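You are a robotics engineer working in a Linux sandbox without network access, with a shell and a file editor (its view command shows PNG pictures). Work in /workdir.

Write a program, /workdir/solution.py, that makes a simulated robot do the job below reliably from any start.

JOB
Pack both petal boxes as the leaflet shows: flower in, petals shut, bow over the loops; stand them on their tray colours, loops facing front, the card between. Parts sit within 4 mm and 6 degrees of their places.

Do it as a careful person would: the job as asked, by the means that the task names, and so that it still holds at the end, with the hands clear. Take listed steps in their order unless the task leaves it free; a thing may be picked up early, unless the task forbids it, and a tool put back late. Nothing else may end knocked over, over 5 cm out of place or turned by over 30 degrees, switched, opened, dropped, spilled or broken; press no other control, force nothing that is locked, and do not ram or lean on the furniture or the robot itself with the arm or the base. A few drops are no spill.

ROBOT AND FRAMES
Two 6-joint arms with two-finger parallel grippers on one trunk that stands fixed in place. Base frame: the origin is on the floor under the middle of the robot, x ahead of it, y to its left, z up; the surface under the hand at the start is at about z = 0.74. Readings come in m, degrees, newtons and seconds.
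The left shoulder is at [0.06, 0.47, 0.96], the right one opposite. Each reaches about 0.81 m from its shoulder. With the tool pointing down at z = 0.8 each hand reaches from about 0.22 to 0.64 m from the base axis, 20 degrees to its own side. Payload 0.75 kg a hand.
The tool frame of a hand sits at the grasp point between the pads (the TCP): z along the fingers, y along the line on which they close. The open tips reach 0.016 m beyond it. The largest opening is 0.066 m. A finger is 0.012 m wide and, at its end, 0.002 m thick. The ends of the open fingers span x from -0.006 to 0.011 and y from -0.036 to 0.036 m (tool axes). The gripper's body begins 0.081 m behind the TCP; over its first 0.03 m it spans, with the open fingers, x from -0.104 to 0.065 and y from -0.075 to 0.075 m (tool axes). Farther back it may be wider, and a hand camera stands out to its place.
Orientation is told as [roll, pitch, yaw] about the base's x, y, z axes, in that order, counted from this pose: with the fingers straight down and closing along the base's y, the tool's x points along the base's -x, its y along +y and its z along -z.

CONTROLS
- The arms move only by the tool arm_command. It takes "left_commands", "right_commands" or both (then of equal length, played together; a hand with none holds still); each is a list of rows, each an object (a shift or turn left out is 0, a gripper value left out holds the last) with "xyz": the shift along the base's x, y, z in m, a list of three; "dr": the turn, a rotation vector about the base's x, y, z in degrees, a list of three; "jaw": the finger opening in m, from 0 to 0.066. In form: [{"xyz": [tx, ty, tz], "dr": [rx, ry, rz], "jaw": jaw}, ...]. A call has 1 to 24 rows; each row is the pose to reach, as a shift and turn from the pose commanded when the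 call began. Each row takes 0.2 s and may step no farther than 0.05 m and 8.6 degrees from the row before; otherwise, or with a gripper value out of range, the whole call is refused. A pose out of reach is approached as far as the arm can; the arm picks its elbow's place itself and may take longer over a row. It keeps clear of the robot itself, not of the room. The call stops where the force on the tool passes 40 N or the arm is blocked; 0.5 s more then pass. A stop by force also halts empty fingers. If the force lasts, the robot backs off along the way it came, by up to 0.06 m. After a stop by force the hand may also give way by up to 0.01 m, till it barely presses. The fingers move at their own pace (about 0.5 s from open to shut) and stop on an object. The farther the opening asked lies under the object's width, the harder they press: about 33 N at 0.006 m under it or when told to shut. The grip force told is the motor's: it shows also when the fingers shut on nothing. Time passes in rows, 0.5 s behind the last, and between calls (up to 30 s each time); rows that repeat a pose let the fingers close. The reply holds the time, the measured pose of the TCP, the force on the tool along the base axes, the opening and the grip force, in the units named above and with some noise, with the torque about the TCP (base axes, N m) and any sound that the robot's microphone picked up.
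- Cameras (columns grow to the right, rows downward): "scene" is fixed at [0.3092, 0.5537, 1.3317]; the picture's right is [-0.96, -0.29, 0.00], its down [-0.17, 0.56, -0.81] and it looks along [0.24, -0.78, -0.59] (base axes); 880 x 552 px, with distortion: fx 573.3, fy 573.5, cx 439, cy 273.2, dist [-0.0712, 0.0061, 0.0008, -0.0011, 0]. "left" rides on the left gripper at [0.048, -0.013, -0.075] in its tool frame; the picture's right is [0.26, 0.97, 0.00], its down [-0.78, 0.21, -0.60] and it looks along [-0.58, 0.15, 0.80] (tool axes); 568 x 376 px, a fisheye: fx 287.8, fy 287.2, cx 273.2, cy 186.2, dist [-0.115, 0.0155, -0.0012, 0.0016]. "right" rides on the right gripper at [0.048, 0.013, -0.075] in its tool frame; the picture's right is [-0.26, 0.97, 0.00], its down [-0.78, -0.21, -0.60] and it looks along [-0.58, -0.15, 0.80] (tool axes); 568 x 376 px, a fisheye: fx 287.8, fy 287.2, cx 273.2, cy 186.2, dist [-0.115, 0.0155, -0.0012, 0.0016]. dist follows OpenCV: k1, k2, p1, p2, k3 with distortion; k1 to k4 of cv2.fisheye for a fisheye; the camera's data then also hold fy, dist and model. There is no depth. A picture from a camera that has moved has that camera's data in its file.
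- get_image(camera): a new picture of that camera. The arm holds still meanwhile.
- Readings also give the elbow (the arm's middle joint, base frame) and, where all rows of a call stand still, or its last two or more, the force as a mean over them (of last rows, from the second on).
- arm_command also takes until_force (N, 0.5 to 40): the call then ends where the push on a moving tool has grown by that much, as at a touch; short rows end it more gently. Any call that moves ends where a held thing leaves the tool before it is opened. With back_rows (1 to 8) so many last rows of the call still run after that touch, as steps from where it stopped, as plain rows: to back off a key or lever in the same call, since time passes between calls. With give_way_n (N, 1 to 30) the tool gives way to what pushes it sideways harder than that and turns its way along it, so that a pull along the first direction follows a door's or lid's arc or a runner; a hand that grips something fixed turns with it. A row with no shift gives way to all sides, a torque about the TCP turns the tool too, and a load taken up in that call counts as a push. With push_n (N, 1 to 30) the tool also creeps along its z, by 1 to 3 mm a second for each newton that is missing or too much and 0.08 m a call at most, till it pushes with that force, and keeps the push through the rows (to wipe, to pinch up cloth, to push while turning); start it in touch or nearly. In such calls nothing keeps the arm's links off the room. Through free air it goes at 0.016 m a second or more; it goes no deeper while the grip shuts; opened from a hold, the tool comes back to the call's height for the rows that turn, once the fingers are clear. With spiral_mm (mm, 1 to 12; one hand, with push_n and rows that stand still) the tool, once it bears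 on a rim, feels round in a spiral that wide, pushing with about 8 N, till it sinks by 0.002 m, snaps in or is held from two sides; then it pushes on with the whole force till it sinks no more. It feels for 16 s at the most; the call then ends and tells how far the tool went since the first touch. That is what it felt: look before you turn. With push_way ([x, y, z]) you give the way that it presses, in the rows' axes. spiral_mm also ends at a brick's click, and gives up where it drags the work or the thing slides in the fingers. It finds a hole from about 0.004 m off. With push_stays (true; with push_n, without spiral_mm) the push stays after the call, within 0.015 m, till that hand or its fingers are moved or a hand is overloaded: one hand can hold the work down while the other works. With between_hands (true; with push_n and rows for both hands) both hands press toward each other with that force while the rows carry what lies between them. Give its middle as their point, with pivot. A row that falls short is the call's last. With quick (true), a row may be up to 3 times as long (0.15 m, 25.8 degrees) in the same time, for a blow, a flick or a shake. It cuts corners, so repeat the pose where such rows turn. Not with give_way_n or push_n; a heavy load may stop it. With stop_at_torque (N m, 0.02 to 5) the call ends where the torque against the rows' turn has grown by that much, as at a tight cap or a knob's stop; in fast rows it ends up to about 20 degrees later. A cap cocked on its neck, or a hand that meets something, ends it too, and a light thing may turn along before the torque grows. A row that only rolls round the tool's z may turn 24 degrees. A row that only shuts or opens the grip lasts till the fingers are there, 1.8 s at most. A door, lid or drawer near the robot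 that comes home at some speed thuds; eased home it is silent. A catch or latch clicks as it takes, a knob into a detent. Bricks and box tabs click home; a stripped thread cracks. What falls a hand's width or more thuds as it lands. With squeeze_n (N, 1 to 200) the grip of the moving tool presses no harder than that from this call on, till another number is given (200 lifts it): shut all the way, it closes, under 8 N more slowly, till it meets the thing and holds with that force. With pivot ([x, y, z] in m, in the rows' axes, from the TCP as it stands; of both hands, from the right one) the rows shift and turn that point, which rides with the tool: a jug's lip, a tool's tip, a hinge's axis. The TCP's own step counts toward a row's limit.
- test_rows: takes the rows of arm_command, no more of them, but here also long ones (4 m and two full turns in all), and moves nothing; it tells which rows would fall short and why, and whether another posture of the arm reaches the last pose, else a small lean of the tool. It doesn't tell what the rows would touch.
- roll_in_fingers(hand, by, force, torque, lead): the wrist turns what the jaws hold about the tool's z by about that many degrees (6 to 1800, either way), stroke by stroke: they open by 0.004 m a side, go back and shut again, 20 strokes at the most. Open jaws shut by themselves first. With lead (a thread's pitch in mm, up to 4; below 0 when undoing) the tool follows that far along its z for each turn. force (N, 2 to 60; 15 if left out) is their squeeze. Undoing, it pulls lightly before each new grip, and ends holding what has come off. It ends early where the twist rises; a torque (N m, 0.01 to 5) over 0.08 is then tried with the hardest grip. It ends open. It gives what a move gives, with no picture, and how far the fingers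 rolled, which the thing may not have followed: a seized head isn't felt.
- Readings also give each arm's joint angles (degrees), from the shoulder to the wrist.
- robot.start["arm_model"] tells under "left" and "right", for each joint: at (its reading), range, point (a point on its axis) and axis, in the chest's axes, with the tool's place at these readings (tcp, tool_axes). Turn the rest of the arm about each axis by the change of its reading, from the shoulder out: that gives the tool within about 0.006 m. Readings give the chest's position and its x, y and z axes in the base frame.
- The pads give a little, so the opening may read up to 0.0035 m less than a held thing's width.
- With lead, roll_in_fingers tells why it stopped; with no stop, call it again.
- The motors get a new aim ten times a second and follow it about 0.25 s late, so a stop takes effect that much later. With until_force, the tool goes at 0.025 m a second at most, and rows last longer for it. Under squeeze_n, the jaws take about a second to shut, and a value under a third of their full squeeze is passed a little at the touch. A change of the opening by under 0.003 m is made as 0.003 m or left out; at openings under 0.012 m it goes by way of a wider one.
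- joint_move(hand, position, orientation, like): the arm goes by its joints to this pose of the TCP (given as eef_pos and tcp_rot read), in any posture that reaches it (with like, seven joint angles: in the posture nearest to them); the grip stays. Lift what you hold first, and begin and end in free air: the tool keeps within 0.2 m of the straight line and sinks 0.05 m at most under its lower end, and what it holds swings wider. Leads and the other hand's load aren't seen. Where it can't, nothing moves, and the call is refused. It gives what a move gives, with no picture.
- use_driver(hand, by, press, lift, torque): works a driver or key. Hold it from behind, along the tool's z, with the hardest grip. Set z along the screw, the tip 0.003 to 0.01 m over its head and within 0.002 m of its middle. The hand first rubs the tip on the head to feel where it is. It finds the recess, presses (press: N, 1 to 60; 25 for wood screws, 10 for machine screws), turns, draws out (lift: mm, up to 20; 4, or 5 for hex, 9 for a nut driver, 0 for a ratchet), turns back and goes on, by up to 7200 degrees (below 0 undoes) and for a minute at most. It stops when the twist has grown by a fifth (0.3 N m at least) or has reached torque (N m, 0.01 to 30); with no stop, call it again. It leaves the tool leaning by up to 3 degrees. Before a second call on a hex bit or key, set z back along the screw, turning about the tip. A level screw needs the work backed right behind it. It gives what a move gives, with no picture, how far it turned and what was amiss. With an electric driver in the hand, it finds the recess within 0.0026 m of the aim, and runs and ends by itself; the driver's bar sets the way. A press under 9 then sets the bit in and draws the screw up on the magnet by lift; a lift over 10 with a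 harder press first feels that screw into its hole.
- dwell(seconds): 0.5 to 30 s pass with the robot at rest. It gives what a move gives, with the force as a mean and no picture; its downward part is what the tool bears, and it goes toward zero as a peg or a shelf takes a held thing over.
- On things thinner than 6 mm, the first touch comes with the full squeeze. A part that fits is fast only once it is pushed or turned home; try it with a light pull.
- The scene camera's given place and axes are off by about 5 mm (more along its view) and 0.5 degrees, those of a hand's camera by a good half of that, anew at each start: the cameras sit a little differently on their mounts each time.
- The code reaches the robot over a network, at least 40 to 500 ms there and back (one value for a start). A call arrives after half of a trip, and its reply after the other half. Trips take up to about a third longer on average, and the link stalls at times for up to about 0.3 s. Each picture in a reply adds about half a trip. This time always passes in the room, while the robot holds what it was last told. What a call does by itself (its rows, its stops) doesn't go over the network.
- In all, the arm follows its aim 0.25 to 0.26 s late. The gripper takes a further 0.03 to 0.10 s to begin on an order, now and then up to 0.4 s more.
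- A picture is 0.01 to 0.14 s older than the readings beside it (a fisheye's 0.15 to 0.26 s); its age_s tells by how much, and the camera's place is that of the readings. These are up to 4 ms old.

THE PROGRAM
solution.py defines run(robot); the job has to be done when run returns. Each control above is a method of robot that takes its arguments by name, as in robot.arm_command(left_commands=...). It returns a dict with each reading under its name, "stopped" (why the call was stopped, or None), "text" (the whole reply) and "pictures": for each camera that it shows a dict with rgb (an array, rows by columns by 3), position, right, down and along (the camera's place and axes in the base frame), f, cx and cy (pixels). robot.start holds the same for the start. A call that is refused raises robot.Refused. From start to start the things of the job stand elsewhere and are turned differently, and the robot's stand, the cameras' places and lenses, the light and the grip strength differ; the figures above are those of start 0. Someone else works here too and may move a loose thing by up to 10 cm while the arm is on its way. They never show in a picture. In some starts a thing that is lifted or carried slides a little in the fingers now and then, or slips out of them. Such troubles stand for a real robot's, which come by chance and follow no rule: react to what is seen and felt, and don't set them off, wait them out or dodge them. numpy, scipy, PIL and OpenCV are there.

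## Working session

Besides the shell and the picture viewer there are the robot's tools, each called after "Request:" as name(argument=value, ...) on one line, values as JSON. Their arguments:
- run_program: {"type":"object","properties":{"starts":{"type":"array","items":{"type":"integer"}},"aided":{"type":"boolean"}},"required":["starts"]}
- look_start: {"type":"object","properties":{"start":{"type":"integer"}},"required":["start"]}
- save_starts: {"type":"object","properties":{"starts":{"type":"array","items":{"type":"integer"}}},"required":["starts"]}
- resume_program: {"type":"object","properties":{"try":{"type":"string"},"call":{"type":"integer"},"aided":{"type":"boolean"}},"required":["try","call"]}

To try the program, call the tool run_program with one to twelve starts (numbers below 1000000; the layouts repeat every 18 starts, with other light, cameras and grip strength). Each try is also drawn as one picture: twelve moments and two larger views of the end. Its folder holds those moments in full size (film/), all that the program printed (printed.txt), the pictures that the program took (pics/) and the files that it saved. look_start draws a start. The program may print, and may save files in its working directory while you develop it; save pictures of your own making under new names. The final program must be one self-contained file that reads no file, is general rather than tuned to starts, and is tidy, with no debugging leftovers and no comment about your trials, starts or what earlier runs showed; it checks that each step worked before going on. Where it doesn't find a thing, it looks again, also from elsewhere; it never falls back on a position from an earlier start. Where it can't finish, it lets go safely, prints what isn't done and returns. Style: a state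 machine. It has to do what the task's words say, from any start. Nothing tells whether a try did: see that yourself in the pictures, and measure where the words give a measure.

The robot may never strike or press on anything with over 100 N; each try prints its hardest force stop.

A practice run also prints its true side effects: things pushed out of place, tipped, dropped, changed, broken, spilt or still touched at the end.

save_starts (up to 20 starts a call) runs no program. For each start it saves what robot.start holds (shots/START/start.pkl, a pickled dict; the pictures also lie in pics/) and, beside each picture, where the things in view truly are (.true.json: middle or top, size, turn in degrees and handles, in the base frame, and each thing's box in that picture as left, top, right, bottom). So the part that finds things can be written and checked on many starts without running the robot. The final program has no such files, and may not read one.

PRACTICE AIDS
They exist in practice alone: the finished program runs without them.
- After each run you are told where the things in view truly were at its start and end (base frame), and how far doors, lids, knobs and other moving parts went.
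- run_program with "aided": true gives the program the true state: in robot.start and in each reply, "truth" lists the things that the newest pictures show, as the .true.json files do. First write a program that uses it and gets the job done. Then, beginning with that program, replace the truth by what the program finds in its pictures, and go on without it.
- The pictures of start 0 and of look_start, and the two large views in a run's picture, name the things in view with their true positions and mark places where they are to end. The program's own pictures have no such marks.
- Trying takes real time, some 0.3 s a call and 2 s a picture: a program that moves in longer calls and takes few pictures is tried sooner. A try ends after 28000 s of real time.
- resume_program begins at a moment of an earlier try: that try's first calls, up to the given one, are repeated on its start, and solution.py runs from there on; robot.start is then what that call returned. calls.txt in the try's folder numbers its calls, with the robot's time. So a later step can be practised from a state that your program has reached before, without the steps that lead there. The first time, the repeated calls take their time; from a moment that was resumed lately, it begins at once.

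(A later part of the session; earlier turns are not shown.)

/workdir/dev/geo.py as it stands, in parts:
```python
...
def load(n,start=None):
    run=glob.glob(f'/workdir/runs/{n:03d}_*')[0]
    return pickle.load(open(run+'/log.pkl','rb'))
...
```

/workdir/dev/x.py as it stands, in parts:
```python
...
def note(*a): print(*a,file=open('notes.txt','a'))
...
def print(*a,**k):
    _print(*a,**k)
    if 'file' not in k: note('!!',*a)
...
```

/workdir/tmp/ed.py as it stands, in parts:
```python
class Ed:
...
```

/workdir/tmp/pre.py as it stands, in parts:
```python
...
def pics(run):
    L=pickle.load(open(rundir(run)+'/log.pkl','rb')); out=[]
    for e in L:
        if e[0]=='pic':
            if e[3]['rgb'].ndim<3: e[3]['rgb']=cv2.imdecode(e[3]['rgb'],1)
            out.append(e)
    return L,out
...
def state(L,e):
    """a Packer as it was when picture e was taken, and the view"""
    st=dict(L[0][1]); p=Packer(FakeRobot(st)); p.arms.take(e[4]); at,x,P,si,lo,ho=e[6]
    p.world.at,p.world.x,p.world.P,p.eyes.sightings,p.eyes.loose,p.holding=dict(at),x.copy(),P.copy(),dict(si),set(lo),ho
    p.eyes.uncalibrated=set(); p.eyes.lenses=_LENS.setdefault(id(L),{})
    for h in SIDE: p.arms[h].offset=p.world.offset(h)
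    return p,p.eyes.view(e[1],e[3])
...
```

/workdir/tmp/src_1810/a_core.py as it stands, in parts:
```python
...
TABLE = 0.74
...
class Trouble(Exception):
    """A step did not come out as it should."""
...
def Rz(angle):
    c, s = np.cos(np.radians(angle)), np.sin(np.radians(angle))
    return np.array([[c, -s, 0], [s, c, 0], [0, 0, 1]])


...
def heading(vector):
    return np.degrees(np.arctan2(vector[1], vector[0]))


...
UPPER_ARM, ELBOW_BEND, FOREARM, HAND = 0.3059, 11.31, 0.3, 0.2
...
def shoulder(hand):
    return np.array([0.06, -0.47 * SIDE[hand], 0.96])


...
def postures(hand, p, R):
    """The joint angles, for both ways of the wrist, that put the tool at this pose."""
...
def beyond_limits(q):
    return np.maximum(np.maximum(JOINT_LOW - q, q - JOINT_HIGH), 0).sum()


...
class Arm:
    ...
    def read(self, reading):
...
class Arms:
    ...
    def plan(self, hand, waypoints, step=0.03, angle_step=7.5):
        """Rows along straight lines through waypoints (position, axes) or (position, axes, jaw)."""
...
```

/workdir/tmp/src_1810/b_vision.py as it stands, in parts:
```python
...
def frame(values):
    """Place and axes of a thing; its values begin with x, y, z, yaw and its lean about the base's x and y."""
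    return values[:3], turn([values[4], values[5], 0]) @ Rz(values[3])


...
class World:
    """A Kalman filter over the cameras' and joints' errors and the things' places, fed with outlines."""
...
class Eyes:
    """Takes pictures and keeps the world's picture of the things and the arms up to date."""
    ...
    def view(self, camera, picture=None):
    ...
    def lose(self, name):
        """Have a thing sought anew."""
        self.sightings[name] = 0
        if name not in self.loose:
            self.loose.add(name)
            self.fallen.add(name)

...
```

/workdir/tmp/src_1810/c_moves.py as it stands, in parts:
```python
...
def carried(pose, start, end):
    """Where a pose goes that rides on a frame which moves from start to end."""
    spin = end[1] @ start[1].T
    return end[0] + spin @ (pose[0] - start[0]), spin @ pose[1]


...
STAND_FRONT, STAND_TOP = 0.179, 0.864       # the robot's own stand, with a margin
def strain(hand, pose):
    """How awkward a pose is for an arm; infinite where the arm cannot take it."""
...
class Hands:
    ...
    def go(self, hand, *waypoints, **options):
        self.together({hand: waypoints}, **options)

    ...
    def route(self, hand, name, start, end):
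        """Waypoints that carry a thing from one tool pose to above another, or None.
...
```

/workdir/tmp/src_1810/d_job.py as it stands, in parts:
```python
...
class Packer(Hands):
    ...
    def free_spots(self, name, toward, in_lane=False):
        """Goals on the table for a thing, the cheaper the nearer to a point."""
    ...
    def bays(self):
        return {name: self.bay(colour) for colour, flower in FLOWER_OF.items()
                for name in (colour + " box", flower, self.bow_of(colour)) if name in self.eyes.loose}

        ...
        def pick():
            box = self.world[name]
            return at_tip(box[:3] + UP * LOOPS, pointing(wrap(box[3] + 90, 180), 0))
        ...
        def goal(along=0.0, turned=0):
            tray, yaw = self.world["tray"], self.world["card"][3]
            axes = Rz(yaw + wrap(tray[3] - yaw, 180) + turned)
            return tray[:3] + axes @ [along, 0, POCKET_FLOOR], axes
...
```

```bash
cd /workdir && for s in 299 303 309; do echo "--- $s"; grep -A12 "grip on the second bow" runs/089_start$s/notes.txt | grep -v "green box\|pink box\|  G " | cut -c1-160 | head -9; done; python3 - <<'E'
exec(open('/workdir/tmp/pre.py').read())
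L,P=pics('89:306')
for e in L:
    if e[0]=='move' and 102<e[4]<113:
        t=[x for x in e[1].get('truth',[]) if x['name']=='wooden favour tray']
        print(e[4],e[2],np.round(e[1]['right_eef_pos'],3),e[1]['right_gripper_width'],e[1]['right_wrist_force'],t and (t[0]['centre'],t[0]['yaw']))
for r,a,b in (('89:299',305,311),('89:303',292,298),('89:309',231,237)):
  L,P=pics(r); print(r)
  for e in L:
    if e[0]=='move' and a<=e[4]<b:
        h='left' if r.endswith('309') else 'right'
        t=[(x['centre'],x['yaw'],x['tilt']) for x in e[1].get('truth',[]) if x['name']=='ribbon bow']
        print(e[4],e[2],np.round(e[1][h+'_eef_pos'],3),e[1][h+'_gripper_width'],t)
E
```

```text
--- 299
!! BOW: the grip on the second bow is 0 mm wide
== call 309 t 515 real 677 BOW green -> RECOVER
== call 317 t 527 real 687 RECOVER  -> SURVEY
== call 318 t 527 real 689 SURVEY  -> CLEAR
== call 318 t 527 real 689 CLEAR  -> FETCH_TRAY
== call 318 t 527 real 689 FETCH_TRAY  -> SHUT
== call 334 t 553 real 718 SHUT  -> BOW
  c339 r second bow: fit 0 sight 100 sur 0 [ 379.3 -342.7  739.9   57.3    0.     0. ] true [ 440 -293  746] yaw -111.0 tilt 0.0 
  c339 r second bow: fit 0 sight 100 sur 0 [ 379.3 -342.7  739.9   57.3    0.     0. ] true [ 440 -293  746] yaw -111.0 tilt 0.0 
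--- 303
!! BOW: the grip on the second bow is 0 mm wide
== call 296 t 485 real 654 BOW pink -> RECOVER
== call 304 t 498 real 666 RECOVER  -> SURVEY
== call 305 t 498 real 669 SURVEY  -> CLEAR
== call 305 t 498 real 669 CLEAR  -> FETCH_TRAY
== call 305 t 498 real 669 FETCH_TRAY  -> SHUT
  c311 l first bow: fit 78 sight 97 sur 1 [335.9  91.4 804.  -87.8   0.9  -0.9] true [337  92 810] yaw -88.0 tilt 1.0 
--- 309
!! BOW: the grip on the second bow is 0 mm wide
== call 235 t 403 real 560 BOW green -> RECOVER
== call 243 t 416 real 571 RECOVER  -> SURVEY
== call 244 t 416 real 574 SURVEY  -> CLEAR
== call 244 t 416 real 574 CLEAR  -> FETCH_TRAY
== call 244 t 416 real 574 FETCH_TRAY  -> SHUT
== call 261 t 444 real 605 SHUT  -> BOW
  c266 l second bow: fit 95 sight 100 sur 0 [498.9 362.4 740.   77.3  -0.    0. ] true [497 361 746] yaw -102.0 tilt 0.0 
103 arm_command [ 0.59 -0.22  0.79] 0.0419 [-7.2, -4.3, 2.0] ([0.514, -0.203, 0.749], -61.0)
104 arm_command [ 0.6  -0.23  0.77] 0.0419 [-8.3, -3.4, 3.8] ([0.514, -0.203, 0.749], -61.0)
105 arm_command [ 0.6  -0.23  0.77] 0.0659 [-8.8, -4.7, 4.0] ([0.512, -0.21, 0.749], -63.0)
106 arm_command [ 0.35 -0.09  0.77] 0.0659 [-1.3, -7.2, 6.4] ([0.27, -0.062, 0.749], -78.0)
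107 arm_command [ 0.33 -0.08  0.77] 0.0659 [-2.3, -7.1, 4.7] ([0.258, -0.053, 0.749], -80.0)
108 arm_command [ 0.33 -0.08  0.77] 0.0419 [-2.4, -4.5, 1.3] ([0.257, -0.053, 0.749], -80.0)
109 arm_command [ 0.32 -0.08  0.79] 0.0419 [0.7, 1.3, -4.7] ([0.257, -0.053, 0.749], -80.0)
110 arm_command [ 0.31 -0.06  0.85] 0.0659 [1.1, 0.2, -3.8] ([0.257, -0.053, 0.749], -80.0)
111 dwell [ 0.31 -0.06  0.85] 0.0659 [0.8, 0.3, -5.0] ([0.257, -0.053, 0.749], -80.0)
89:299
306 arm_command [ 0.39 -0.34  0.79] 0.0598 [([0.454, 0.274, 0.746], 158.0, 0), ([0.44, -0.293, 0.746], -111.0, 0)]
307 arm_command [ 0.39 -0.33  0.76] 0.0598 [([0.454, 0.274, 0.746], 158.0, 0), ([0.44, -0.293, 0.746], -111.0, 0)]
308 arm_command [ 0.39 -0.34  0.76] 0.0 [([0.454, 0.274, 0.746], 158.0, 0), ([0.44, -0.293, 0.746], -111.0, 0)]
309 arm_command [ 0.37 -0.33  0.76] 0.0569 [([0.454, 0.274, 0.746], 158.0, 0), ([0.44, -0.293, 0.746], -111.0, 0)]
310 arm_command [ 0.37 -0.33  0.76] 0.0569 [([0.454, 0.274, 0.746], 158.0, 0), ([0.44, -0.293, 0.746], -111.0, 0)]
89:303
293 arm_command [ 0.3  -0.42  0.79] 0.0597 [([0.337, 0.092, 0.81], -88.0, 1), ([0.35, -0.504, 0.746], -102.0, 0)]
294 arm_command [ 0.29 -0.43  0.76] 0.0597 [([0.337, 0.092, 0.81], -88.0, 1), ([0.35, -0.504, 0.746], -102.0, 0)]
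295 arm_command [ 0.3  -0.43  0.76] 0.0 [([0.337, 0.092, 0.81], -88.0, 1), ([0.35, -0.504, 0.746], -102.0, 0)]
296 arm_command [ 0.3  -0.43  0.76] 0.0597 [([0.337, 0.092, 0.81], -88.0, 1), ([0.35, -0.504, 0.746], -102.0, 0)]
297 arm_command [ 0.3  -0.43  0.76] 0.0597 [([0.337, 0.092, 0.81], -88.0, 1), ([0.35, -0.504, 0.746], -102.0, 0)]
89:309
232 arm_command [0.42 0.37 0.79] 0.0597 [([0.497, 0.361, 0.746], -102.0, 0), ([0.4, -0.4, 0.746], 28.0, 0)]
233 arm_command [0.42 0.37 0.76] 0.0597 [([0.497, 0.361, 0.746], -102.0, 0), ([0.4, -0.4, 0.746], 28.0, 0)]
234 arm_command [0.42 0.37 0.76] 0.0 [([0.497, 0.361, 0.746], -102.0, 0), ([0.4, -0.4, 0.746], 28.0, 0)]
235 arm_command [0.42 0.37 0.76] 0.0597 [([0.497, 0.361, 0.746], -102.0, 0), ([0.4, -0.4, 0.746], 28.0, 0)]
236 arm_command [0.43 0.37 0.76] 0.0657 [([0.497, 0.361, 0.746], -102.0, 0), ([0.4, -0.4, 0.746], 28.0, 0)]
```

```bash
cd /workdir && grep -l "cannot be carried" runs/0[78]*/notes.txt | xargs grep -c "cannot be carried"; grep -B3 -A8 "cannot be carried" runs/089_start304/notes.txt | cut -c1-170;  grep -B3 -A8 "cannot be carried" runs/089_start305/notes.txt | cut -c1-170; sed -n 95,310p src/a_core.py
```

```text
runs/089_start304/notes.txt:1
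runs/089_start305/notes.txt:1
  c47 r pink box: fit 99 sight 74 sur 0 [ 373.6 -144.   740.2   -7.4    0.    -0.    72.    71.6   71.9   72.5] true [ 374 -146  740] yaw 173.0 tilt 0.0 [72.1, 72.2, 72.1
  c58 r pink box: fit 100 sight 69 sur 1 [ 324.7 -324.6  740.    -0.    -0.     0.    72.    72.6   72.    69.8] true [ 323 -326  740] yaw 180.0 tilt 0.0 [71.4, 69.3, 71.
  c61 r first bow: fit 93 sight 100 sur 0 [ 290.1 -190.4  740.   -20.5    0.    -0. ] true [ 291 -192  746] yaw -21.0 tilt 0.0 
!! CLEAR: the first bow cannot be carried to its goal
== call 64 t 150 real 230 CLEAR  -> RECOVER
== call 75 t 168 real 245 RECOVER  -> SURVEY
== call 76 t 168 real 248 SURVEY  -> CLEAR
  c79 r first bow: fit 0 sight 100 sur 0 [ 289.1 -189.   740.   -19.2    0.    -0. ] true [ 350 -207  746] yaw -48.0 tilt 0.0 
  c79 r first bow: fit 0 sight 100 sur 0 [ 289.1 -189.   740.   -19.2    0.    -0. ] true [ 350 -207  746] yaw -48.0 tilt 0.0 
  c79 r first bow: fit 95 sight 100 sur 0 [ 351.3 -204.   740.   -48.5   -0.     0. ] true [ 350 -207  746] yaw -48.0 tilt 0.0 
  c79 r first bow: fit 0 sight 100 sur 0 [ 289.1 -189.   740.   -19.2    0.    -0. ] true [ 350 -207  746] yaw -48.0 tilt 0.0 
  c79 r first bow: fit 35 sight 100 sur 0 [ 349.6 -205.1  740.    67.1    0.    -0. ] true [ 350 -207  746] yaw -48.0 tilt 0.0 
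  c46 l first bow: fit 97 sight 100 sur 1 [390.   11.1 739.9  16.2   0.   -0. ] true [388  12 746] yaw -163.0 tilt 0.0 
  c57 l first bow: fit 99 sight 92 sur 0 [274.5 325.1 740.   15.8  -0.   -0. ] true [271 324 746] yaw -164.0 tilt 0.0 
  c61 r second bow: fit 89 sight 99 sur 0 [ 361.7 -184.1  740.    69.     0.     0. ] true [ 363 -183  746] yaw -111.0 tilt 0.0 
!! CLEAR: the second bow cannot be carried to its goal
== call 64 t 118 real 212 CLEAR  -> RECOVER
== call 75 t 133 real 224 RECOVER  -> SURVEY
== call 76 t 133 real 226 SURVEY  -> CLEAR
  c79 r second bow: fit 92 sight 98 sur 1 [ 361.5 -183.9  740.    69.5    0.     0. ] true [ 363 -183  746] yaw -111.0 tilt 0.0 
  c90 r second bow: fit 89 sight 93 sur 0 [ 251.  -248.1  740.    24.1    0.    -0. ] true [ 253 -249  746] yaw -156.0 tilt 0.0 
== call 90 t 154 real 248 CLEAR  -> FETCH_TRAY
  c94 r tray: fit 100 sight 100 sur 0 [493.7 -41.8 739.7 -93.3  -0.1  -0. ] true [494 -40 749] yaw -93.0 tilt 0.0 
  c103 r tray: fit 100 sight 100 sur 0 [329.9   2.  740.  -90.2  -0.   -0. ] true [331   2 749] yaw -90.0 tilt 0.0 


def forward(hand, q):
    _, wrist, R = links(hand, q)
    return wrist + HAND * R[:, 2], R


def postures(hand, p, R):
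    """The joint angles, for both ways of the wrist, that put the tool at this pose."""
    s = SIDE[hand]
    w = p - HAND * R[:, 2] - shoulder(hand)
    d = np.linalg.norm(w)
    if not 0.05 < d < UPPER_ARM + FOREARM:
        return []
    bend = np.degrees(np.arccos((d * d - UPPER_ARM ** 2 - FOREARM ** 2) / (2 * UPPER_ARM * FOREARM)))
    lean = np.degrees(np.arccos(w[2] / d) - np.arccos((d * d + UPPER_ARM ** 2 - FOREARM ** 2) / (2 * UPPER_ARM * d)))
    M = (Rz(heading(w)) @ Ry(lean + bend)).T @ R
    a, b, c = heading(M[:, 2]), np.degrees(np.arccos(np.clip(M[2, 2], -1, 1))), heading([-M[2, 0], M[2, 1]])
    arm = [s * heading(w), lean - ELBOW_BEND, bend + ELBOW_BEND]
    return [np.array(arm + [s * a, b, s * c]), np.array(arm + [wrap(s * a + 180), -b, wrap(s * c + 180)])]


def nearest_posture(hand, p, R, near):
    found = [near + wrap(q - near) for q in postures(hand, p, R)]
    return min(found, key=lambda q: np.abs(q - near).sum()) if found else None


def beyond_limits(q):
    return np.maximum(np.maximum(JOINT_LOW - q, q - JOINT_HIGH), 0).sum()


def between(start, end, step, angle_step):
    """Poses along a straight line, without the first."""
    spin = turn_of(end[1] @ start[1].T)
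    n = max(1, int(np.ceil(max(np.linalg.norm(end[0] - start[0]) / step, np.linalg.norm(spin) / angle_step))))
    return [(start[0] + (end[0] - start[0]) * i / n, turn(spin * i / n) @ start[1]) for i in range(1, n + 1)]


class Arm:
    """One arm, with a model of its joints' sag and friction that learns from every free move."""

    def __init__(self, hand, reading):
        self.hand = hand
        self.offset = np.zeros(6)          # true joint angles less the readings
        self.learnt = np.zeros((2, 6))     # extra lag of each joint, going down and going up
        self.read(reading)
        self.command = self.read_pose

    def read(self, reading):
        hand = self.hand
        self.read_pose = np.array(reading[hand + "_eef_pos"]), from_rpy(reading[hand + "_tcp_rot"])
        told = np.delete(reading[hand + "_joint angles"], 2)
        q = nearest_posture(hand, *self.read_pose, told)
        self.q = q if q is not None and np.abs(q - told).max() < 0.5 else told
        self.width = reading[hand + "_gripper_width"]
        self.force = np.array(reading[hand + "_wrist_force"])

    @property
    def pose(self):
        return forward(self.hand, self.q + self.offset)

    def lag(self, q, way):
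        """How far each joint stays from its command while it moves in this way (-1 to 1)."""
        s = SIDE[self.hand]
        elbow, wrist, R = links(self.hand, q)
        out, fore = Rz(s * q[0])[:, 0], (wrist - elbow) / FOREARM
        at_elbow = out @ (0.39 * fore + 0.09 * R[:, 2])
        at_shoulder = at_elbow + 2 * out @ (elbow - shoulder(self.hand))
        weight = np.cross(R[:, 2], -UP)
        pitch_axis = R @ Rz(-s * q[5])[:, 1]
        sag = np.array([0, 1.48 * at_shoulder, 1.27 * at_elbow, 0.65 * s * fore @ weight, 0.3 * pitch_axis @ weight, 0])
        friction = np.array([0.16, 0.17 + 0.87 * abs(at_shoulder), 0.48, 0.17, 0.2, 0.18])
        idle = np.array([0, -0.18, 0, 0, 0, 0]) * (1 - way * way)
        return sag + idle - friction * way + self.learnt[0] * (1 - way) / 2 + self.learnt[1] * (1 + way) / 2

    def joint_path(self, poses, q=None):
        """True joint angles along the poses, or None where the arm cannot follow them."""
        q = self.q + self.offset if q is None else q
        path = []
        for p, R in poses:
            nxt = nearest_posture(self.hand, p, R, q)
            if nxt is None or beyond_limits(nxt) > beyond_limits(q) or np.abs(nxt - q).max() > 35:
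                return None
            path.append(nxt)
            q = nxt
        return path

    def commands(self, path):
        """The poses to command so that the joints run along the path, and the way in which each ends."""
        last, way, out = self.q, np.zeros(6), []
        for true in path:
            q = true - self.offset
            if np.abs(q - last).max() > 1e-6:
                way = np.tanh((q - last) / 0.04)
            out.append(forward(self.hand, q - self.lag(q, way)))
            last = q
        return out, way

    def learn(self, goal, way):
        miss = self.q + self.offset - goal
        if np.abs(miss).max() < 2.5:
            for side, moved in enumerate((way < -0.7, way > 0.7)):
                self.learnt[side] += 0.35 * np.clip(miss, -0.6, 0.6) * moved


class Arms:
    """Moves both arms by true poses."""

    def __init__(self, robot):
        self.robot = robot
        self.arm = {hand: Arm(hand, robot.start) for hand in SIDE}

    def __getitem__(self, hand):
        return self.arm[hand]

    def take(self, reply):
        for arm in self.arm.values():
            arm.read(reply)
        return reply

    def send(self, rows, **options):
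        """Command rows of (position, axes, jaw) for each hand; gives the reason for a stop, or None."""
        count = max(len(r) for r in rows.values())
        for first in range(0, count, 24):
            call, ends = {}, {}
            for hand, poses in rows.items():
                piece = (poses + poses[-1:] * count)[first:min(first + 24, count)]
                p0, R0 = self[hand].command
                call[hand + "_commands"] = [{"xyz": (p - p0).tolist(), "dr": turn_of(R @ R0.T).tolist(),
                                             **({} if jaw is None else {"jaw": float(jaw)})} for p, R, jaw in piece]
                ends[hand] = piece[-1][:2]
            reply = self.take(self.robot.arm_command(**call, **options))
            stop = reply["stopped"] or next((key for key in reply if "out of reach" in key), None)
            for hand in rows:
                self[hand].command = self[hand].read_pose if stop else ends[hand]
            if stop:
                return stop
        return None

    def play(self, plans, free=True, **options):
        """Run rows of (true joint angles, jaw) for each hand; gives the reason for a stop, or None."""
        rows, ways = {}, {}
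        for hand, plan in plans.items():
            poses, ways[hand] = self[hand].commands([q for q, _ in plan])
            rows[hand], last = [], self[hand].command
            for pose, (_, jaw) in zip(poses, plan):
                rows[hand] += [(*piece, jaw) for piece in between(last, pose, 0.048, 8.3)]
                last = pose
        stop = self.send(rows, **options)
        if free and not stop:
            for hand, plan in plans.items():
                self[hand].learn(plan[-1][0], ways[hand])
        return stop

    def roll(self, angles):
        """Turn the command of each hand's last joint by these angles; the other joints stay as they are."""
        rows = {}
        for hand in angles:
            p, R = self[hand].command
            rows[hand] = [(p, R @ Rz(SIDE[hand] * angle), None) for angle in angles[hand]]
        self.send(rows)

    def shift(self, shifts):
        """Shift each hand's command."""
        self.send({hand: [(self[hand].command[0] + shift, self[hand].command[1], None)]
                   for hand, shift in shifts.items()})

    def relax(self):
        """Command both arms to stay just where they are."""
        self.play({hand: [(arm.q + arm.offset, None)] * 2 for hand, arm in self.arm.items()}, free=False)

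    def plan(self, hand, waypoints, step=0.03, angle_step=7.5):
        """Rows along straight lines through waypoints (position, axes) or (position, axes, jaw)."""
        poses, jaws, last = [], [], self[hand].pose
        for point in waypoints:
            line = between(last, point[:2], step, angle_step)
            poses += line
            jaws += [point[2] if len(point) > 2 else None] * len(line)
            last = point[:2]
        path = self[hand].joint_path(poses)
        if path is None:
            raise Trouble(f"the {hand} arm cannot follow a path")
        return list(zip(path, jaws))

    def settle(self, goals, within=0.0008):
        """Correct small misses of the poses {hand: (position, axes)}, more leniently the longer it takes."""
        for lenience in (0, 0, 0, 0.0005, 0.0008, 0.0012, 0.0016, 0.002):
            off = {hand: goal for hand, goal in goals.items()
                   if np.linalg.norm(self[hand].pose[0] - goal[0]) > within + lenience}
            if not off:
                return
            self.play({hand: self.plan(hand, [goal]) * 2 for hand, goal in off.items()})

    def jaws(self, hands, width, rows=1, **options):
        call = {hand + "_commands": [{"jaw": float(width)}] * rows for hand in hands}
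        self.take(self.robot.arm_command(**call, **options))

    def jaw(self, hand, width, rows=1, **options):
        self.jaws([hand], width, rows, **options)
        return self[hand].width

    def rest(self):
        """A hand's picture is older than the readings, so the arm has to have been still for a while."""
        self.take(self.robot.dwell(seconds=0.5))

    def jump(self, hand, q):
        """Go by the joints to these true angles."""
        arm = self[hand]
        told = q - arm.offset
        p, R = forward(hand, told)
        reply = self.take(self.robot.joint_move(hand=hand, position=p.tolist(), orientation=to_rpy(R).tolist(),
                                                like=np.insert(told, 2, 0.0).tolist()))
        arm.command = arm.read_pose if reply["stopped"] else (p, R)
        return reply["stopped"]
```

```bash
cd /workdir && python3 - <<'E'
exec(open('/workdir/tmp/pre.py').read())
for r in ('89:304','89:305'):
  L,P=pics(r); print(r)
  for e in L:
    if e[0]=='move' and 59<=e[4]<69:
        h='right'
        t=[(x['centre'],x['yaw'],x['tilt']) for x in e[1].get('truth',[]) if x['name']=='ribbon bow' and x['centre'][1]<0]
        print(e[4],e[2],np.round(e[1][h+'_eef_pos'],3),e[1][h+'_tcp_rot'],e[1][h+'_gripper_width'],e[1][h+'_joint angles'],t)
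  e=[x for x in P if x[2].startswith('c61')][0]; p,v=state(L,e); p.holder=np.r_[p.world['card'][:2],TABLE],Rz(p.world['card'][3])
  name='first bow' if r.endswith('4') else 'second bow'
  goals=p.free_spots(name,p.bays()[name]); tr=p.plan(name,goals); print(tr.cost,tr.hand,tr.pick[0],tr.goal[0],heading(tr.goal[1][:,0]))
  place=carried(tr.pick,frame(p.world[name]),tr.goal); ro=p.route(tr.hand,name,tr.pick,place)
  for q in ro[::2]: print('  ',np.round(q[0],3),'%.1f'%strain(tr.hand,q),np.round(postures(tr.hand,*q)[0]),np.round(q[0]-HAND*q[1][:,2],3))
E
```

```text
89:304
59 arm_command [ 0.29 -0.19  0.83] [-0.4, -0.4, -22.7] 0.0659 [50.1, 16.5, 0.0, 116.0, -0.6, 47.7, 73.2] [([0.434, -0.061, 0.746], 64.0, 0), ([0.291, -0.192, 0.746], -21.0, 0)]
60 dwell [ 0.29 -0.19  0.83] [-0.7, -0.3, -22.7] 0.0659 [49.9, 16.8, 0.0, 116.0, -0.6, 47.8, 73.0] [([0.434, -0.061, 0.746], 64.0, 0), ([0.291, -0.192, 0.746], -21.0, 0)]
62 arm_command [ 0.29 -0.19  0.79] [-0.4, -0.5, -22.4] 0.0601 [50.0, 22.6, 0.0, 117.2, -0.8, 40.5, 73.0] [([0.434, -0.061, 0.746], 64.0, 0), ([0.291, -0.192, 0.746], -21.0, 0)]
63 arm_command [ 0.29 -0.19  0.76] [-0.1, -0.5, -22.8] 0.0601 [50.1, 26.9, 0.0, 117.2, -0.8, 35.8, 73.5] [([0.434, -0.061, 0.746], 64.0, 0), ([0.291, -0.192, 0.746], -21.0, 0)]
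64 arm_command [ 0.29 -0.19  0.76] [-0.3, -0.2, -22.6] 0.0403 [50.1, 27.1, 0.0, 117.3, -0.3, 35.8, 73.0] [([0.434, -0.061, 0.746], 64.0, 0), ([0.289, -0.191, 0.746], -21.0, 0)]
65 arm_command [ 0.29 -0.19  0.76] [-0.4, -0.4, -22.7] 0.0583 [50.1, 27.1, 0.0, 117.3, -0.7, 35.9, 73.4] [([0.434, -0.061, 0.746], 64.0, 0), ([0.289, -0.191, 0.746], -21.0, 0)]
66 arm_command [ 0.29 -0.19  0.79] [-0.6, -0.4, -22.7] 0.0583 [50.1, 22.9, 0.0, 116.7, -0.7, 40.9, 73.3] [([0.434, -0.061, 0.746], 64.0, 0), ([0.289, -0.191, 0.746], -21.0, 0)]
67 arm_command [ 0.29 -0.19  0.83] [-0.5, -0.7, -22.8] 0.0659 [50.2, 16.8, 0.0, 115.8, -1.0, 47.7, 73.6] [([0.434, -0.061, 0.746], 64.0, 0), ([0.289, -0.191, 0.746], -21.0, 0)]
68 arm_command [ 0.29 -0.19  0.83] [-0.5, -0.7, -22.8] 0.0659 [50.2, 16.8, 0.0, 115.7, -1.0, 47.8, 73.6] [([0.434, -0.061, 0.746], 64.0, 0), ([0.289, -0.191, 0.746], -21.0, 0)]
1.5345914515372139 right [ 0.29 -0.19  0.76] [ 0.25 -0.22  0.74] -20.47214978648223
   [ 0.29 -0.19  0.78] 0.0 [ 50.  23. 117.   0.  40.  70.] [ 0.29 -0.19  0.98]
   [ 0.27 -0.21  0.78] 0.0 [ 51.  18. 125.   0.  36.  71.] [ 0.27 -0.21  0.98]
89:305
59 arm_command [ 0.36 -0.17  0.83] [-2.1, -0.4, 70.1] 0.0661 [45.0, 24.6, 0.0, 102.1, -2.2, 52.1, -23.8] [([0.363, -0.183, 0.746], -111.0, 0)]
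60 dwell [ 0.36 -0.17  0.83] [-2.1, -0.4, 70.1] 0.0661 [45.0, 24.7, 0.0, 102.1, -2.2, 52.0, -23.8] [([0.363, -0.183, 0.746], -111.0, 0)]
62 arm_command [ 0.36 -0.17  0.79] [-1.8, -0.4, 70.3] 0.0599 [45.0, 30.0, 0.0, 103.1, -2.1, 45.9, -23.9] [([0.363, -0.183, 0.746], -111.0, 0)]
63 arm_command [ 0.36 -0.17  0.76] [-1.7, -0.5, 70.1] 0.0599 [45.0, 33.7, 0.0, 103.4, -2.1, 41.8, -23.6] [([0.363, -0.183, 0.746], -111.0, 0)]
64 arm_command [ 0.36 -0.17  0.76] [-1.6, -0.6, 70.5] 0.0403 [45.0, 33.7, 0.0, 103.7, -1.8, 41.3, -24.1] [([0.363, -0.183, 0.746], -111.0, 0)]
65 arm_command [ 0.36 -0.17  0.76] [-1.8, -0.3, 70.6] 0.0583 [45.3, 33.8, 0.0, 103.7, -2.2, 41.5, -23.7] [([0.363, -0.183, 0.746], -111.0, 0)]
66 arm_command [ 0.36 -0.17  0.78] [-1.8, -0.1, 70.5] 0.0583 [45.2, 30.3, 0.0, 103.3, -2.3, 45.6, -23.8] [([0.363, -0.183, 0.746], -111.0, 0)]
67 arm_command [ 0.36 -0.17  0.82] [-1.9, -0.2, 70.5] 0.0661 [45.2, 25.2, 0.0, 102.4, -2.1, 51.5, -24.0] [([0.363, -0.183, 0.746], -111.0, 0)]
68 arm_command [ 0.36 -0.17  0.82] [-1.9, -0.2, 70.5] 0.0661 [45.2, 25.1, 0.0, 102.4, -2.1, 51.5, -24.0] [([0.363, -0.183, 0.746], -111.0, 0)]
1.074872484492058 right [ 0.36 -0.18  0.76] [ 0.25 -0.25  0.74] 24.18483677575102
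   [ 0.36 -0.18  0.79] 0.0 [ 44.  29. 103.   0.  47. -26.] [ 0.36 -0.18  0.99]
   [ 0.33 -0.2   0.79] 0.0 [ 45.  24. 113.   0.  43. -12.] [ 0.33 -0.2   0.99]
   [ 0.3  -0.22  0.79] 0.0 [ 46.  20. 121.   0.  39.   3.] [ 0.3  -0.22  0.99]
   [ 0.27 -0.24  0.79] 0.0 [ 48.  15. 129.   0.  36.  17.] [ 0.27 -0.24  0.99]
```

```bash
cd /workdir && sed -n 1,94p src/a_core.py; python3 - <<'E'
import pickle,glob
s=pickle.load(open(sorted(glob.glob('/workdir/shots/*/start.pkl'))[0],'rb'))
m=s['arm_model']['right']
print([ (j['range']) for j in (m['joints'] if 'joints' in m else m)] if not isinstance(m,dict) or 'joints' in m else m)
E
```

```text
from collections import Counter, namedtuple
from enum import Enum

import cv2
import numpy as np
from scipy.interpolate import CubicSpline, PchipInterpolator
from scipy.spatial import cKDTree

# Lengths are in m and angles in degrees unless a name or a comment says otherwise.
TABLE = 0.74
UP = np.array([0.0, 0.0, 1.0])
SIDE = {"left": -1, "right": 1}
OTHER = {"left": "right", "right": "left"}
OPEN = 0.066


class Trouble(Exception):
    """A step did not come out as it should."""


# ---------------------------------------------------------------- geometry

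def turn(vector):
    return cv2.Rodrigues(np.radians(np.asarray(vector, float)))[0]


def turn_of(R):
    sine = np.array([R[2, 1] - R[1, 2], R[0, 2] - R[2, 0], R[1, 0] - R[0, 1]]) / 2
    size, cosine = np.linalg.norm(sine), (np.trace(R) - 1) / 2
    if size < 1e-7:
        return np.degrees(cv2.Rodrigues(R)[0].ravel())
    return sine / size * np.degrees(np.arctan2(size, cosine))


def Rz(angle):
    c, s = np.cos(np.radians(angle)), np.sin(np.radians(angle))
    return np.array([[c, -s, 0], [s, c, 0], [0, 0, 1]])


def Ry(angle):
    c, s = np.cos(np.radians(angle)), np.sin(np.radians(angle))
    return np.array([[c, 0, s], [0, 1, 0], [-s, 0, c]])


def wrap(angle, period=360):
    return (angle + period / 2) % period - period / 2


def heading(vector):
    return np.degrees(np.arctan2(vector[1], vector[0]))


def squared(M):
    u, _, v = np.linalg.svd(M)
    return u @ v


DOWN = np.diag([-1.0, 1.0, -1.0])


def from_rpy(rpy):
    return Rz(rpy[2]) @ Ry(rpy[1]) @ turn([rpy[0], 0, 0]) @ DOWN


def to_rpy(R):
    M = R @ DOWN
    return np.degrees([np.arctan2(M[2, 1], M[2, 2]), -np.arcsin(np.clip(M[2, 0], -1, 1)),
                       np.arctan2(M[1, 0], M[0, 0])])


def pointing(toward, tilt, roll=0.0):
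    """Tool axes with the fingers leaning by tilt toward a heading; at roll 0 the camera is underneath."""
    return Rz(toward) @ Ry(-tilt) @ Rz(roll) @ DOWN


# ---------------------------------------------------------------- the arms

UPPER_ARM, ELBOW_BEND, FOREARM, HAND = 0.3059, 11.31, 0.3, 0.2
JOINT_LOW = np.array([-170, -100, 22, -170, -102, -172])
JOINT_HIGH = np.array([170, 68, 172, 170, 122, 172])
TIP = np.array([0.0037, 0.0, 0.016])    # middle of the fingers' ends, tool frame


def shoulder(hand):
    return np.array([0.06, -0.47 * SIDE[hand], 0.96])


def links(hand, q):
    """Elbow, wrist and the tool's axes."""
    s = SIDE[hand]
    base = Rz(s * q[0])
    fore = base @ Ry(q[1] + q[2])
    elbow = shoulder(hand) + UPPER_ARM * (base @ Ry(q[1] + ELBOW_BEND))[:, 2]
    return elbow, elbow + FOREARM * fore[:, 2], fore @ Rz(s * q[3]) @ Ry(q[4]) @ Rz(s * q[5])
{'at': [18.47, -3.79, 0.0, 104.03, 0.07, 80.54, 18.28], 'range': [[-175.0, 175.0], [-104.0, 70.0], [0.0, 0.0], [2.0, 178.0], [-175.0, 175.0], [-105.0, 126.0], [-175.0, 175.0]], 'point': [[0.06, -0.47, -0.048], [0.06, -0.47, 0.0], [0.06, -0.47, 0.0], [0.0976, -0.4575, 0.3033], [0.2842, -0.3951, 0.2677], [0.3776, -0.3639, 0.2499], [0.3762, -0.3643, 0.1452]], 'axis': [[0.0, 0.0, 1.0], [-0.3167, 0.9485, 0.0], [0.0, 0.0, 0.0], [-0.3167, 0.9485, 0.0], [0.9334, 0.3117, -0.1779], [-0.3165, 0.9486, 0.0012], [-0.0134, -0.0032, -0.9999]], 'slides': [False, False, False, False, False, False, False], 'tcp': [0.375, -0.3646, 0.0502], 'tool_axes': [[-0.9999, -0.0022, 0.0126], [-0.0022, 1.0, -0.0032], [-0.0126, -0.0032, -0.9999]]}
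```

```bash
cd /workdir && python3 - <<'E'
exec(open('/workdir/tmp/ed.py').read()); e=Ed('c_moves.py')
e('''    if (not found or beyond_limits(found[0]) or abs(found[0][5]) > 162 or found[0][4] < 15 or wrist[0] < 0.19
            or np.any((corners[:, 0] < STAND_FRONT) & (corners[:, 2] < STAND_TOP))):
        return np.inf
    stretch = np.linalg.norm(wrist - shoulder(hand))
    return (max(0, stretch - 0.52) / 0.04) ** 2 + (max(0, 0.25 - wrist[0]) / 0.05) ** 2 + (found[0][5] / 160) ** 4
''','''    room = np.maximum(corners[:, 0] - STAND_FRONT, corners[:, 2] - STAND_TOP).min()
    if not found or beyond_limits(found[0]) or abs(found[0][5]) > 162 or found[0][4] < 15 or wrist[0] < 0.19 or room < 0:
        return np.inf
    stretch = np.linalg.norm(wrist - shoulder(hand))
    excess = np.maximum(0, [(stretch - 0.52) / 0.04, (0.25 - wrist[0]) / 0.05, (0.005 - room) / 0.003])
    return excess @ excess + (found[0][5] / 160) ** 4
''')
e('''        self.go(hand, before, before, before, squeeze_n=grip.squeeze)
''','''        self.go(hand, before, before, before, squeeze_n=grip.squeeze)
        if name in self.eyes.loose and self.eyes.gone(self.eyes.view(hand), name):
            self.eyes.lose(name)
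            raise Trouble(f"the {name} is no longer before the fingers")
''')
e=Ed('b_vision.py')
e('''    def reaches(self, view, name):
''','''    def gone(self, view, name):
        """Whether a thing is plainly not where it is thought to be."""
        fit = self.world.fit(view, name, self.world[name], self.reaches(view, name))
        return fit.in_sight > 0.25 and fit.fitting < 0.3

    def reaches(self, view, name):
''')
E
awk 'length>120{print FILENAME": "FNR}' src/*.py; sed -n 528,641p src/b_vision.py; ls dev
```

```text
src/c_moves.py: 52
class World:
    """A Kalman filter over the cameras' and joints' errors and the things' places, fed with outlines."""

    WOBBLE = [0.0005] * 3 + [0.12] * 3     # what a hand's pose differs by from picture to picture
    BEND = [0.2, 0.25, 0.25, 0.4, 0.4, 0.4]      # what its joints' errors differ by from posture to posture

    def __init__(self):
        self.at, self.x, self.P, self.view = {}, np.zeros(0), np.zeros((0, 0)), None
        self.put("scene", np.zeros(6), [0.005] * 3 + [0.5] * 3)
        for hand in SIDE:
            self.put(hand, np.zeros(6), [0.8, 0.7, 0.7, 1.8, 1.8, 1.8])
            self.put(hand + " mount", np.zeros(6), [0.003] * 3 + [0.3] * 3)
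            self.new_posture(hand)

    def __getitem__(self, name):
        return self.x[self.at[name]].copy()

    def put(self, name, value, spread):
        if name not in self.at:
            self.at[name] = np.arange(len(value)) + len(self.x)
            self.x, self.P = np.pad(self.x, (0, len(value))), np.pad(self.P, (0, len(value)))
        i = self.at[name]
        self.x[i] = value
        self.P[i], self.P[:, i] = 0, 0
        self.P[i, i] = np.square(spread)

    def loosen(self, name, spread):
        i = self.at[name][:len(spread)]
        self.P[i, i] += np.square(spread)

    def spread(self, name):
        return np.sqrt(np.diag(self.P)[self.at[name]])

    def new_posture(self, hand):
        self.put(hand + " bend", np.zeros(6), self.BEND)

    def offset(self, hand, x=None):
        x = self.x if x is None else x
        return x[self.at[hand]] + x[self.at[hand + " bend"]]

    def camera(self, view, x=None):
        if view is not self.view:
            self.put("wobble", np.zeros(6), self.WOBBLE)
            self.view = view
        x = self.x if x is None else x
        if view.camera == "scene":
            error = x[self.at["scene"]]
            return view.told[0] + error[:3], turn(error[3:]) @ view.told[1]
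        at, axes = mounted(view.camera, x[self.at[view.camera + " mount"]])
        if view.in_hand:
            return DOWN @ at, DOWN @ axes
        p, R = forward(view.camera, view.q + self.offset(view.camera, x))
        wobble = x[self.at["wobble"]]
        p, R = p + wobble[:3], turn(wobble[3:]) @ R
        return p + R @ at, R @ axes

    def fit(self, view, name, start, reaches):
        """Fit a thing to a view, beginning at the values start.

        Gives the state and covariance that follow, the share of the outline that fits, the share of it that
        is in sight, and the surprise (a chi-square) at the change.
        """
        self.camera(view)
        hand = view.camera
        lens = np.concatenate([self.at[key] for key in ([hand] if hand == "scene" else
                                                        ["wobble", hand, hand + " bend", hand + " mount"])])
        own = self.at[name]
        index = np.concatenate([lens, own])
        scale = np.sqrt(np.diag(self.P))[index]
        prior = np.linalg.inv(self.P[np.ix_(index, index)] / np.outer(scale, scale) + 1e-9 * np.eye(len(index)))
        kind = kind_of(name)
        dark = view.dark & ~view.grooves() if kind == "tray" else view.dark
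        hidden = dark | solid(view.mask(*IN_FRONT.get(kind, ())), 4)
        foot_in_shade = kind == "box" and start[6:].mean() < 40
        lowest = start[2] + 0.014 if foot_in_shade else -np.inf
        x = self.x.copy()
        x[own] = start
        pixel = np.linalg.norm(self.camera(view)[0] - start[:3] - UP * 0.02) / view.lens.f[0]
        rough = ROUGH.get(kind, 0) / pixel
        for reach in np.maximum(reaches, int(2.5 * rough)):
            pose = self.camera(view, x)
            shapes = looks_of(name, x[own], pose[0])
            pairs = {colour: view.match(shape, pose, view.mask_about(colour, shape[0], pose), reach, hidden, lowest)
                     for colour, shape in shapes.items() if colour != "slot" or sees_slot(x[own], pose[0])}
            shares = {colour: pair[3] / max(pair[4], 1) for colour, pair in pairs.items()}
            pairs = {colour: pair for colour, pair in pairs.items() if shares[colour] >= 0.6 * max(shares.values())}
            edges, normals = (np.vstack([pair[k] for pair in pairs.values()]) for k in (1, 2))

            def misses(shapes, pose):
                points = np.vstack([shapes[colour][1][pair[0]] for colour, pair in pairs.items()])
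                return ((view.lens.project(points, pose) - edges) * normals).sum(1)
            r, J = misses(shapes, pose), np.zeros((len(edges), len(index)))
            for column, i in enumerate(index):
                nudged = x.copy()
                nudged[i] += 1e-3 * scale[column]
                J[:, column] = ((misses(shapes, self.camera(view, nudged)) if column < len(lens) else
                                 misses(looks_of(name, nudged[own], pose[0]), pose)) - r) / 1e-3
            now, step, soft = (x - self.x)[index] / scale, np.zeros(len(index)), max(0.6, reach / 6, rough)
            for _ in range(5):
                w = 1 / (9 * (soft ** 2 + (r + J @ step) ** 2))
                information = (J.T * w) @ J + prior
                step = -np.linalg.solve(information, (J.T * w) @ r + prior @ now)
            x[index] += step * scale
        change = (x - self.x)[index] / scale
        gain = (self.P[:, index] / scale) @ prior
        P = self.P - gain @ (np.linalg.inv(prior) - np.linalg.inv(information)) @ gain.T
        close = max(1.5, 0.0007 / pixel) if kind in ("box", "tray") else max(2.5, 0.0015 / pixel, 2 * rough)
        fitting = (np.abs(r) < close).sum() / max(sum(pair[3] for pair in pairs.values()), 12)
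        return Fit(self.x + gain @ change, (P + P.T) / 2, fitting, max(shares.values()), float(change @ prior @ change))


BOWS = ("first bow", "second bow")
THINGS = ("green box", "pink box", "tray", *BOWS, "rose", "peony", "card")

all.py
e1.py
e15.py
e16.py
e17.py
e19.py
e2.py
e20.py
e21.py
e22.py
e23.py
e24.py
e25.py
e26.py
e27.py
e28.py
e29.py
e3.py
e30.py
e31.py
e32.py
e34.py
e35.py
e36.py
e37.py
e38.py
e39.py
e4.py
e40.py
e41.py
e42.py
e43.py
e44.py
e45.py
e48.py
e5.py
e50.py
e51.py
e52.py
e53.py
e54.py
e55.py
e6.py
e7.py
e8.py
e9.py
fitbox.py
geo.py
k.py
kin.py
lib.py
rb.py
sheet.py
sum.sh
t1.py
t2.py
t3.py
t4.py
t5.py
vis.py
w.py
x.py
```

```bash
cd /workdir && python3 - <<'E'
exec(open('/workdir/tmp/ed.py').read()); e=Ed('c_moves.py')
e('''    if not found or beyond_limits(found[0]) or abs(found[0][5]) > 162 or found[0][4] < 15 or wrist[0] < 0.19 or room < 0:
''','''    if (room < 0 or wrist[0] < 0.19 or not found or beyond_limits(found[0])
            or abs(found[0][5]) > 162 or found[0][4] < 15):
''')
E
cat >> dev/x.py <<'E'
_gone=Eyes.gone
def _gone2(s,view,name):
    f=World.fit(s.world,view,name,s.world[name],s.reaches(view,name)); r=_gone(s,view,name)
    note('  NEAR',name,'fit %.2f sight %.2f'%(f.fitting,f.in_sight),r); return r
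Eyes.gone=_gone2
E
./mk.sh dev/all.py
```

```text
(no output)
```

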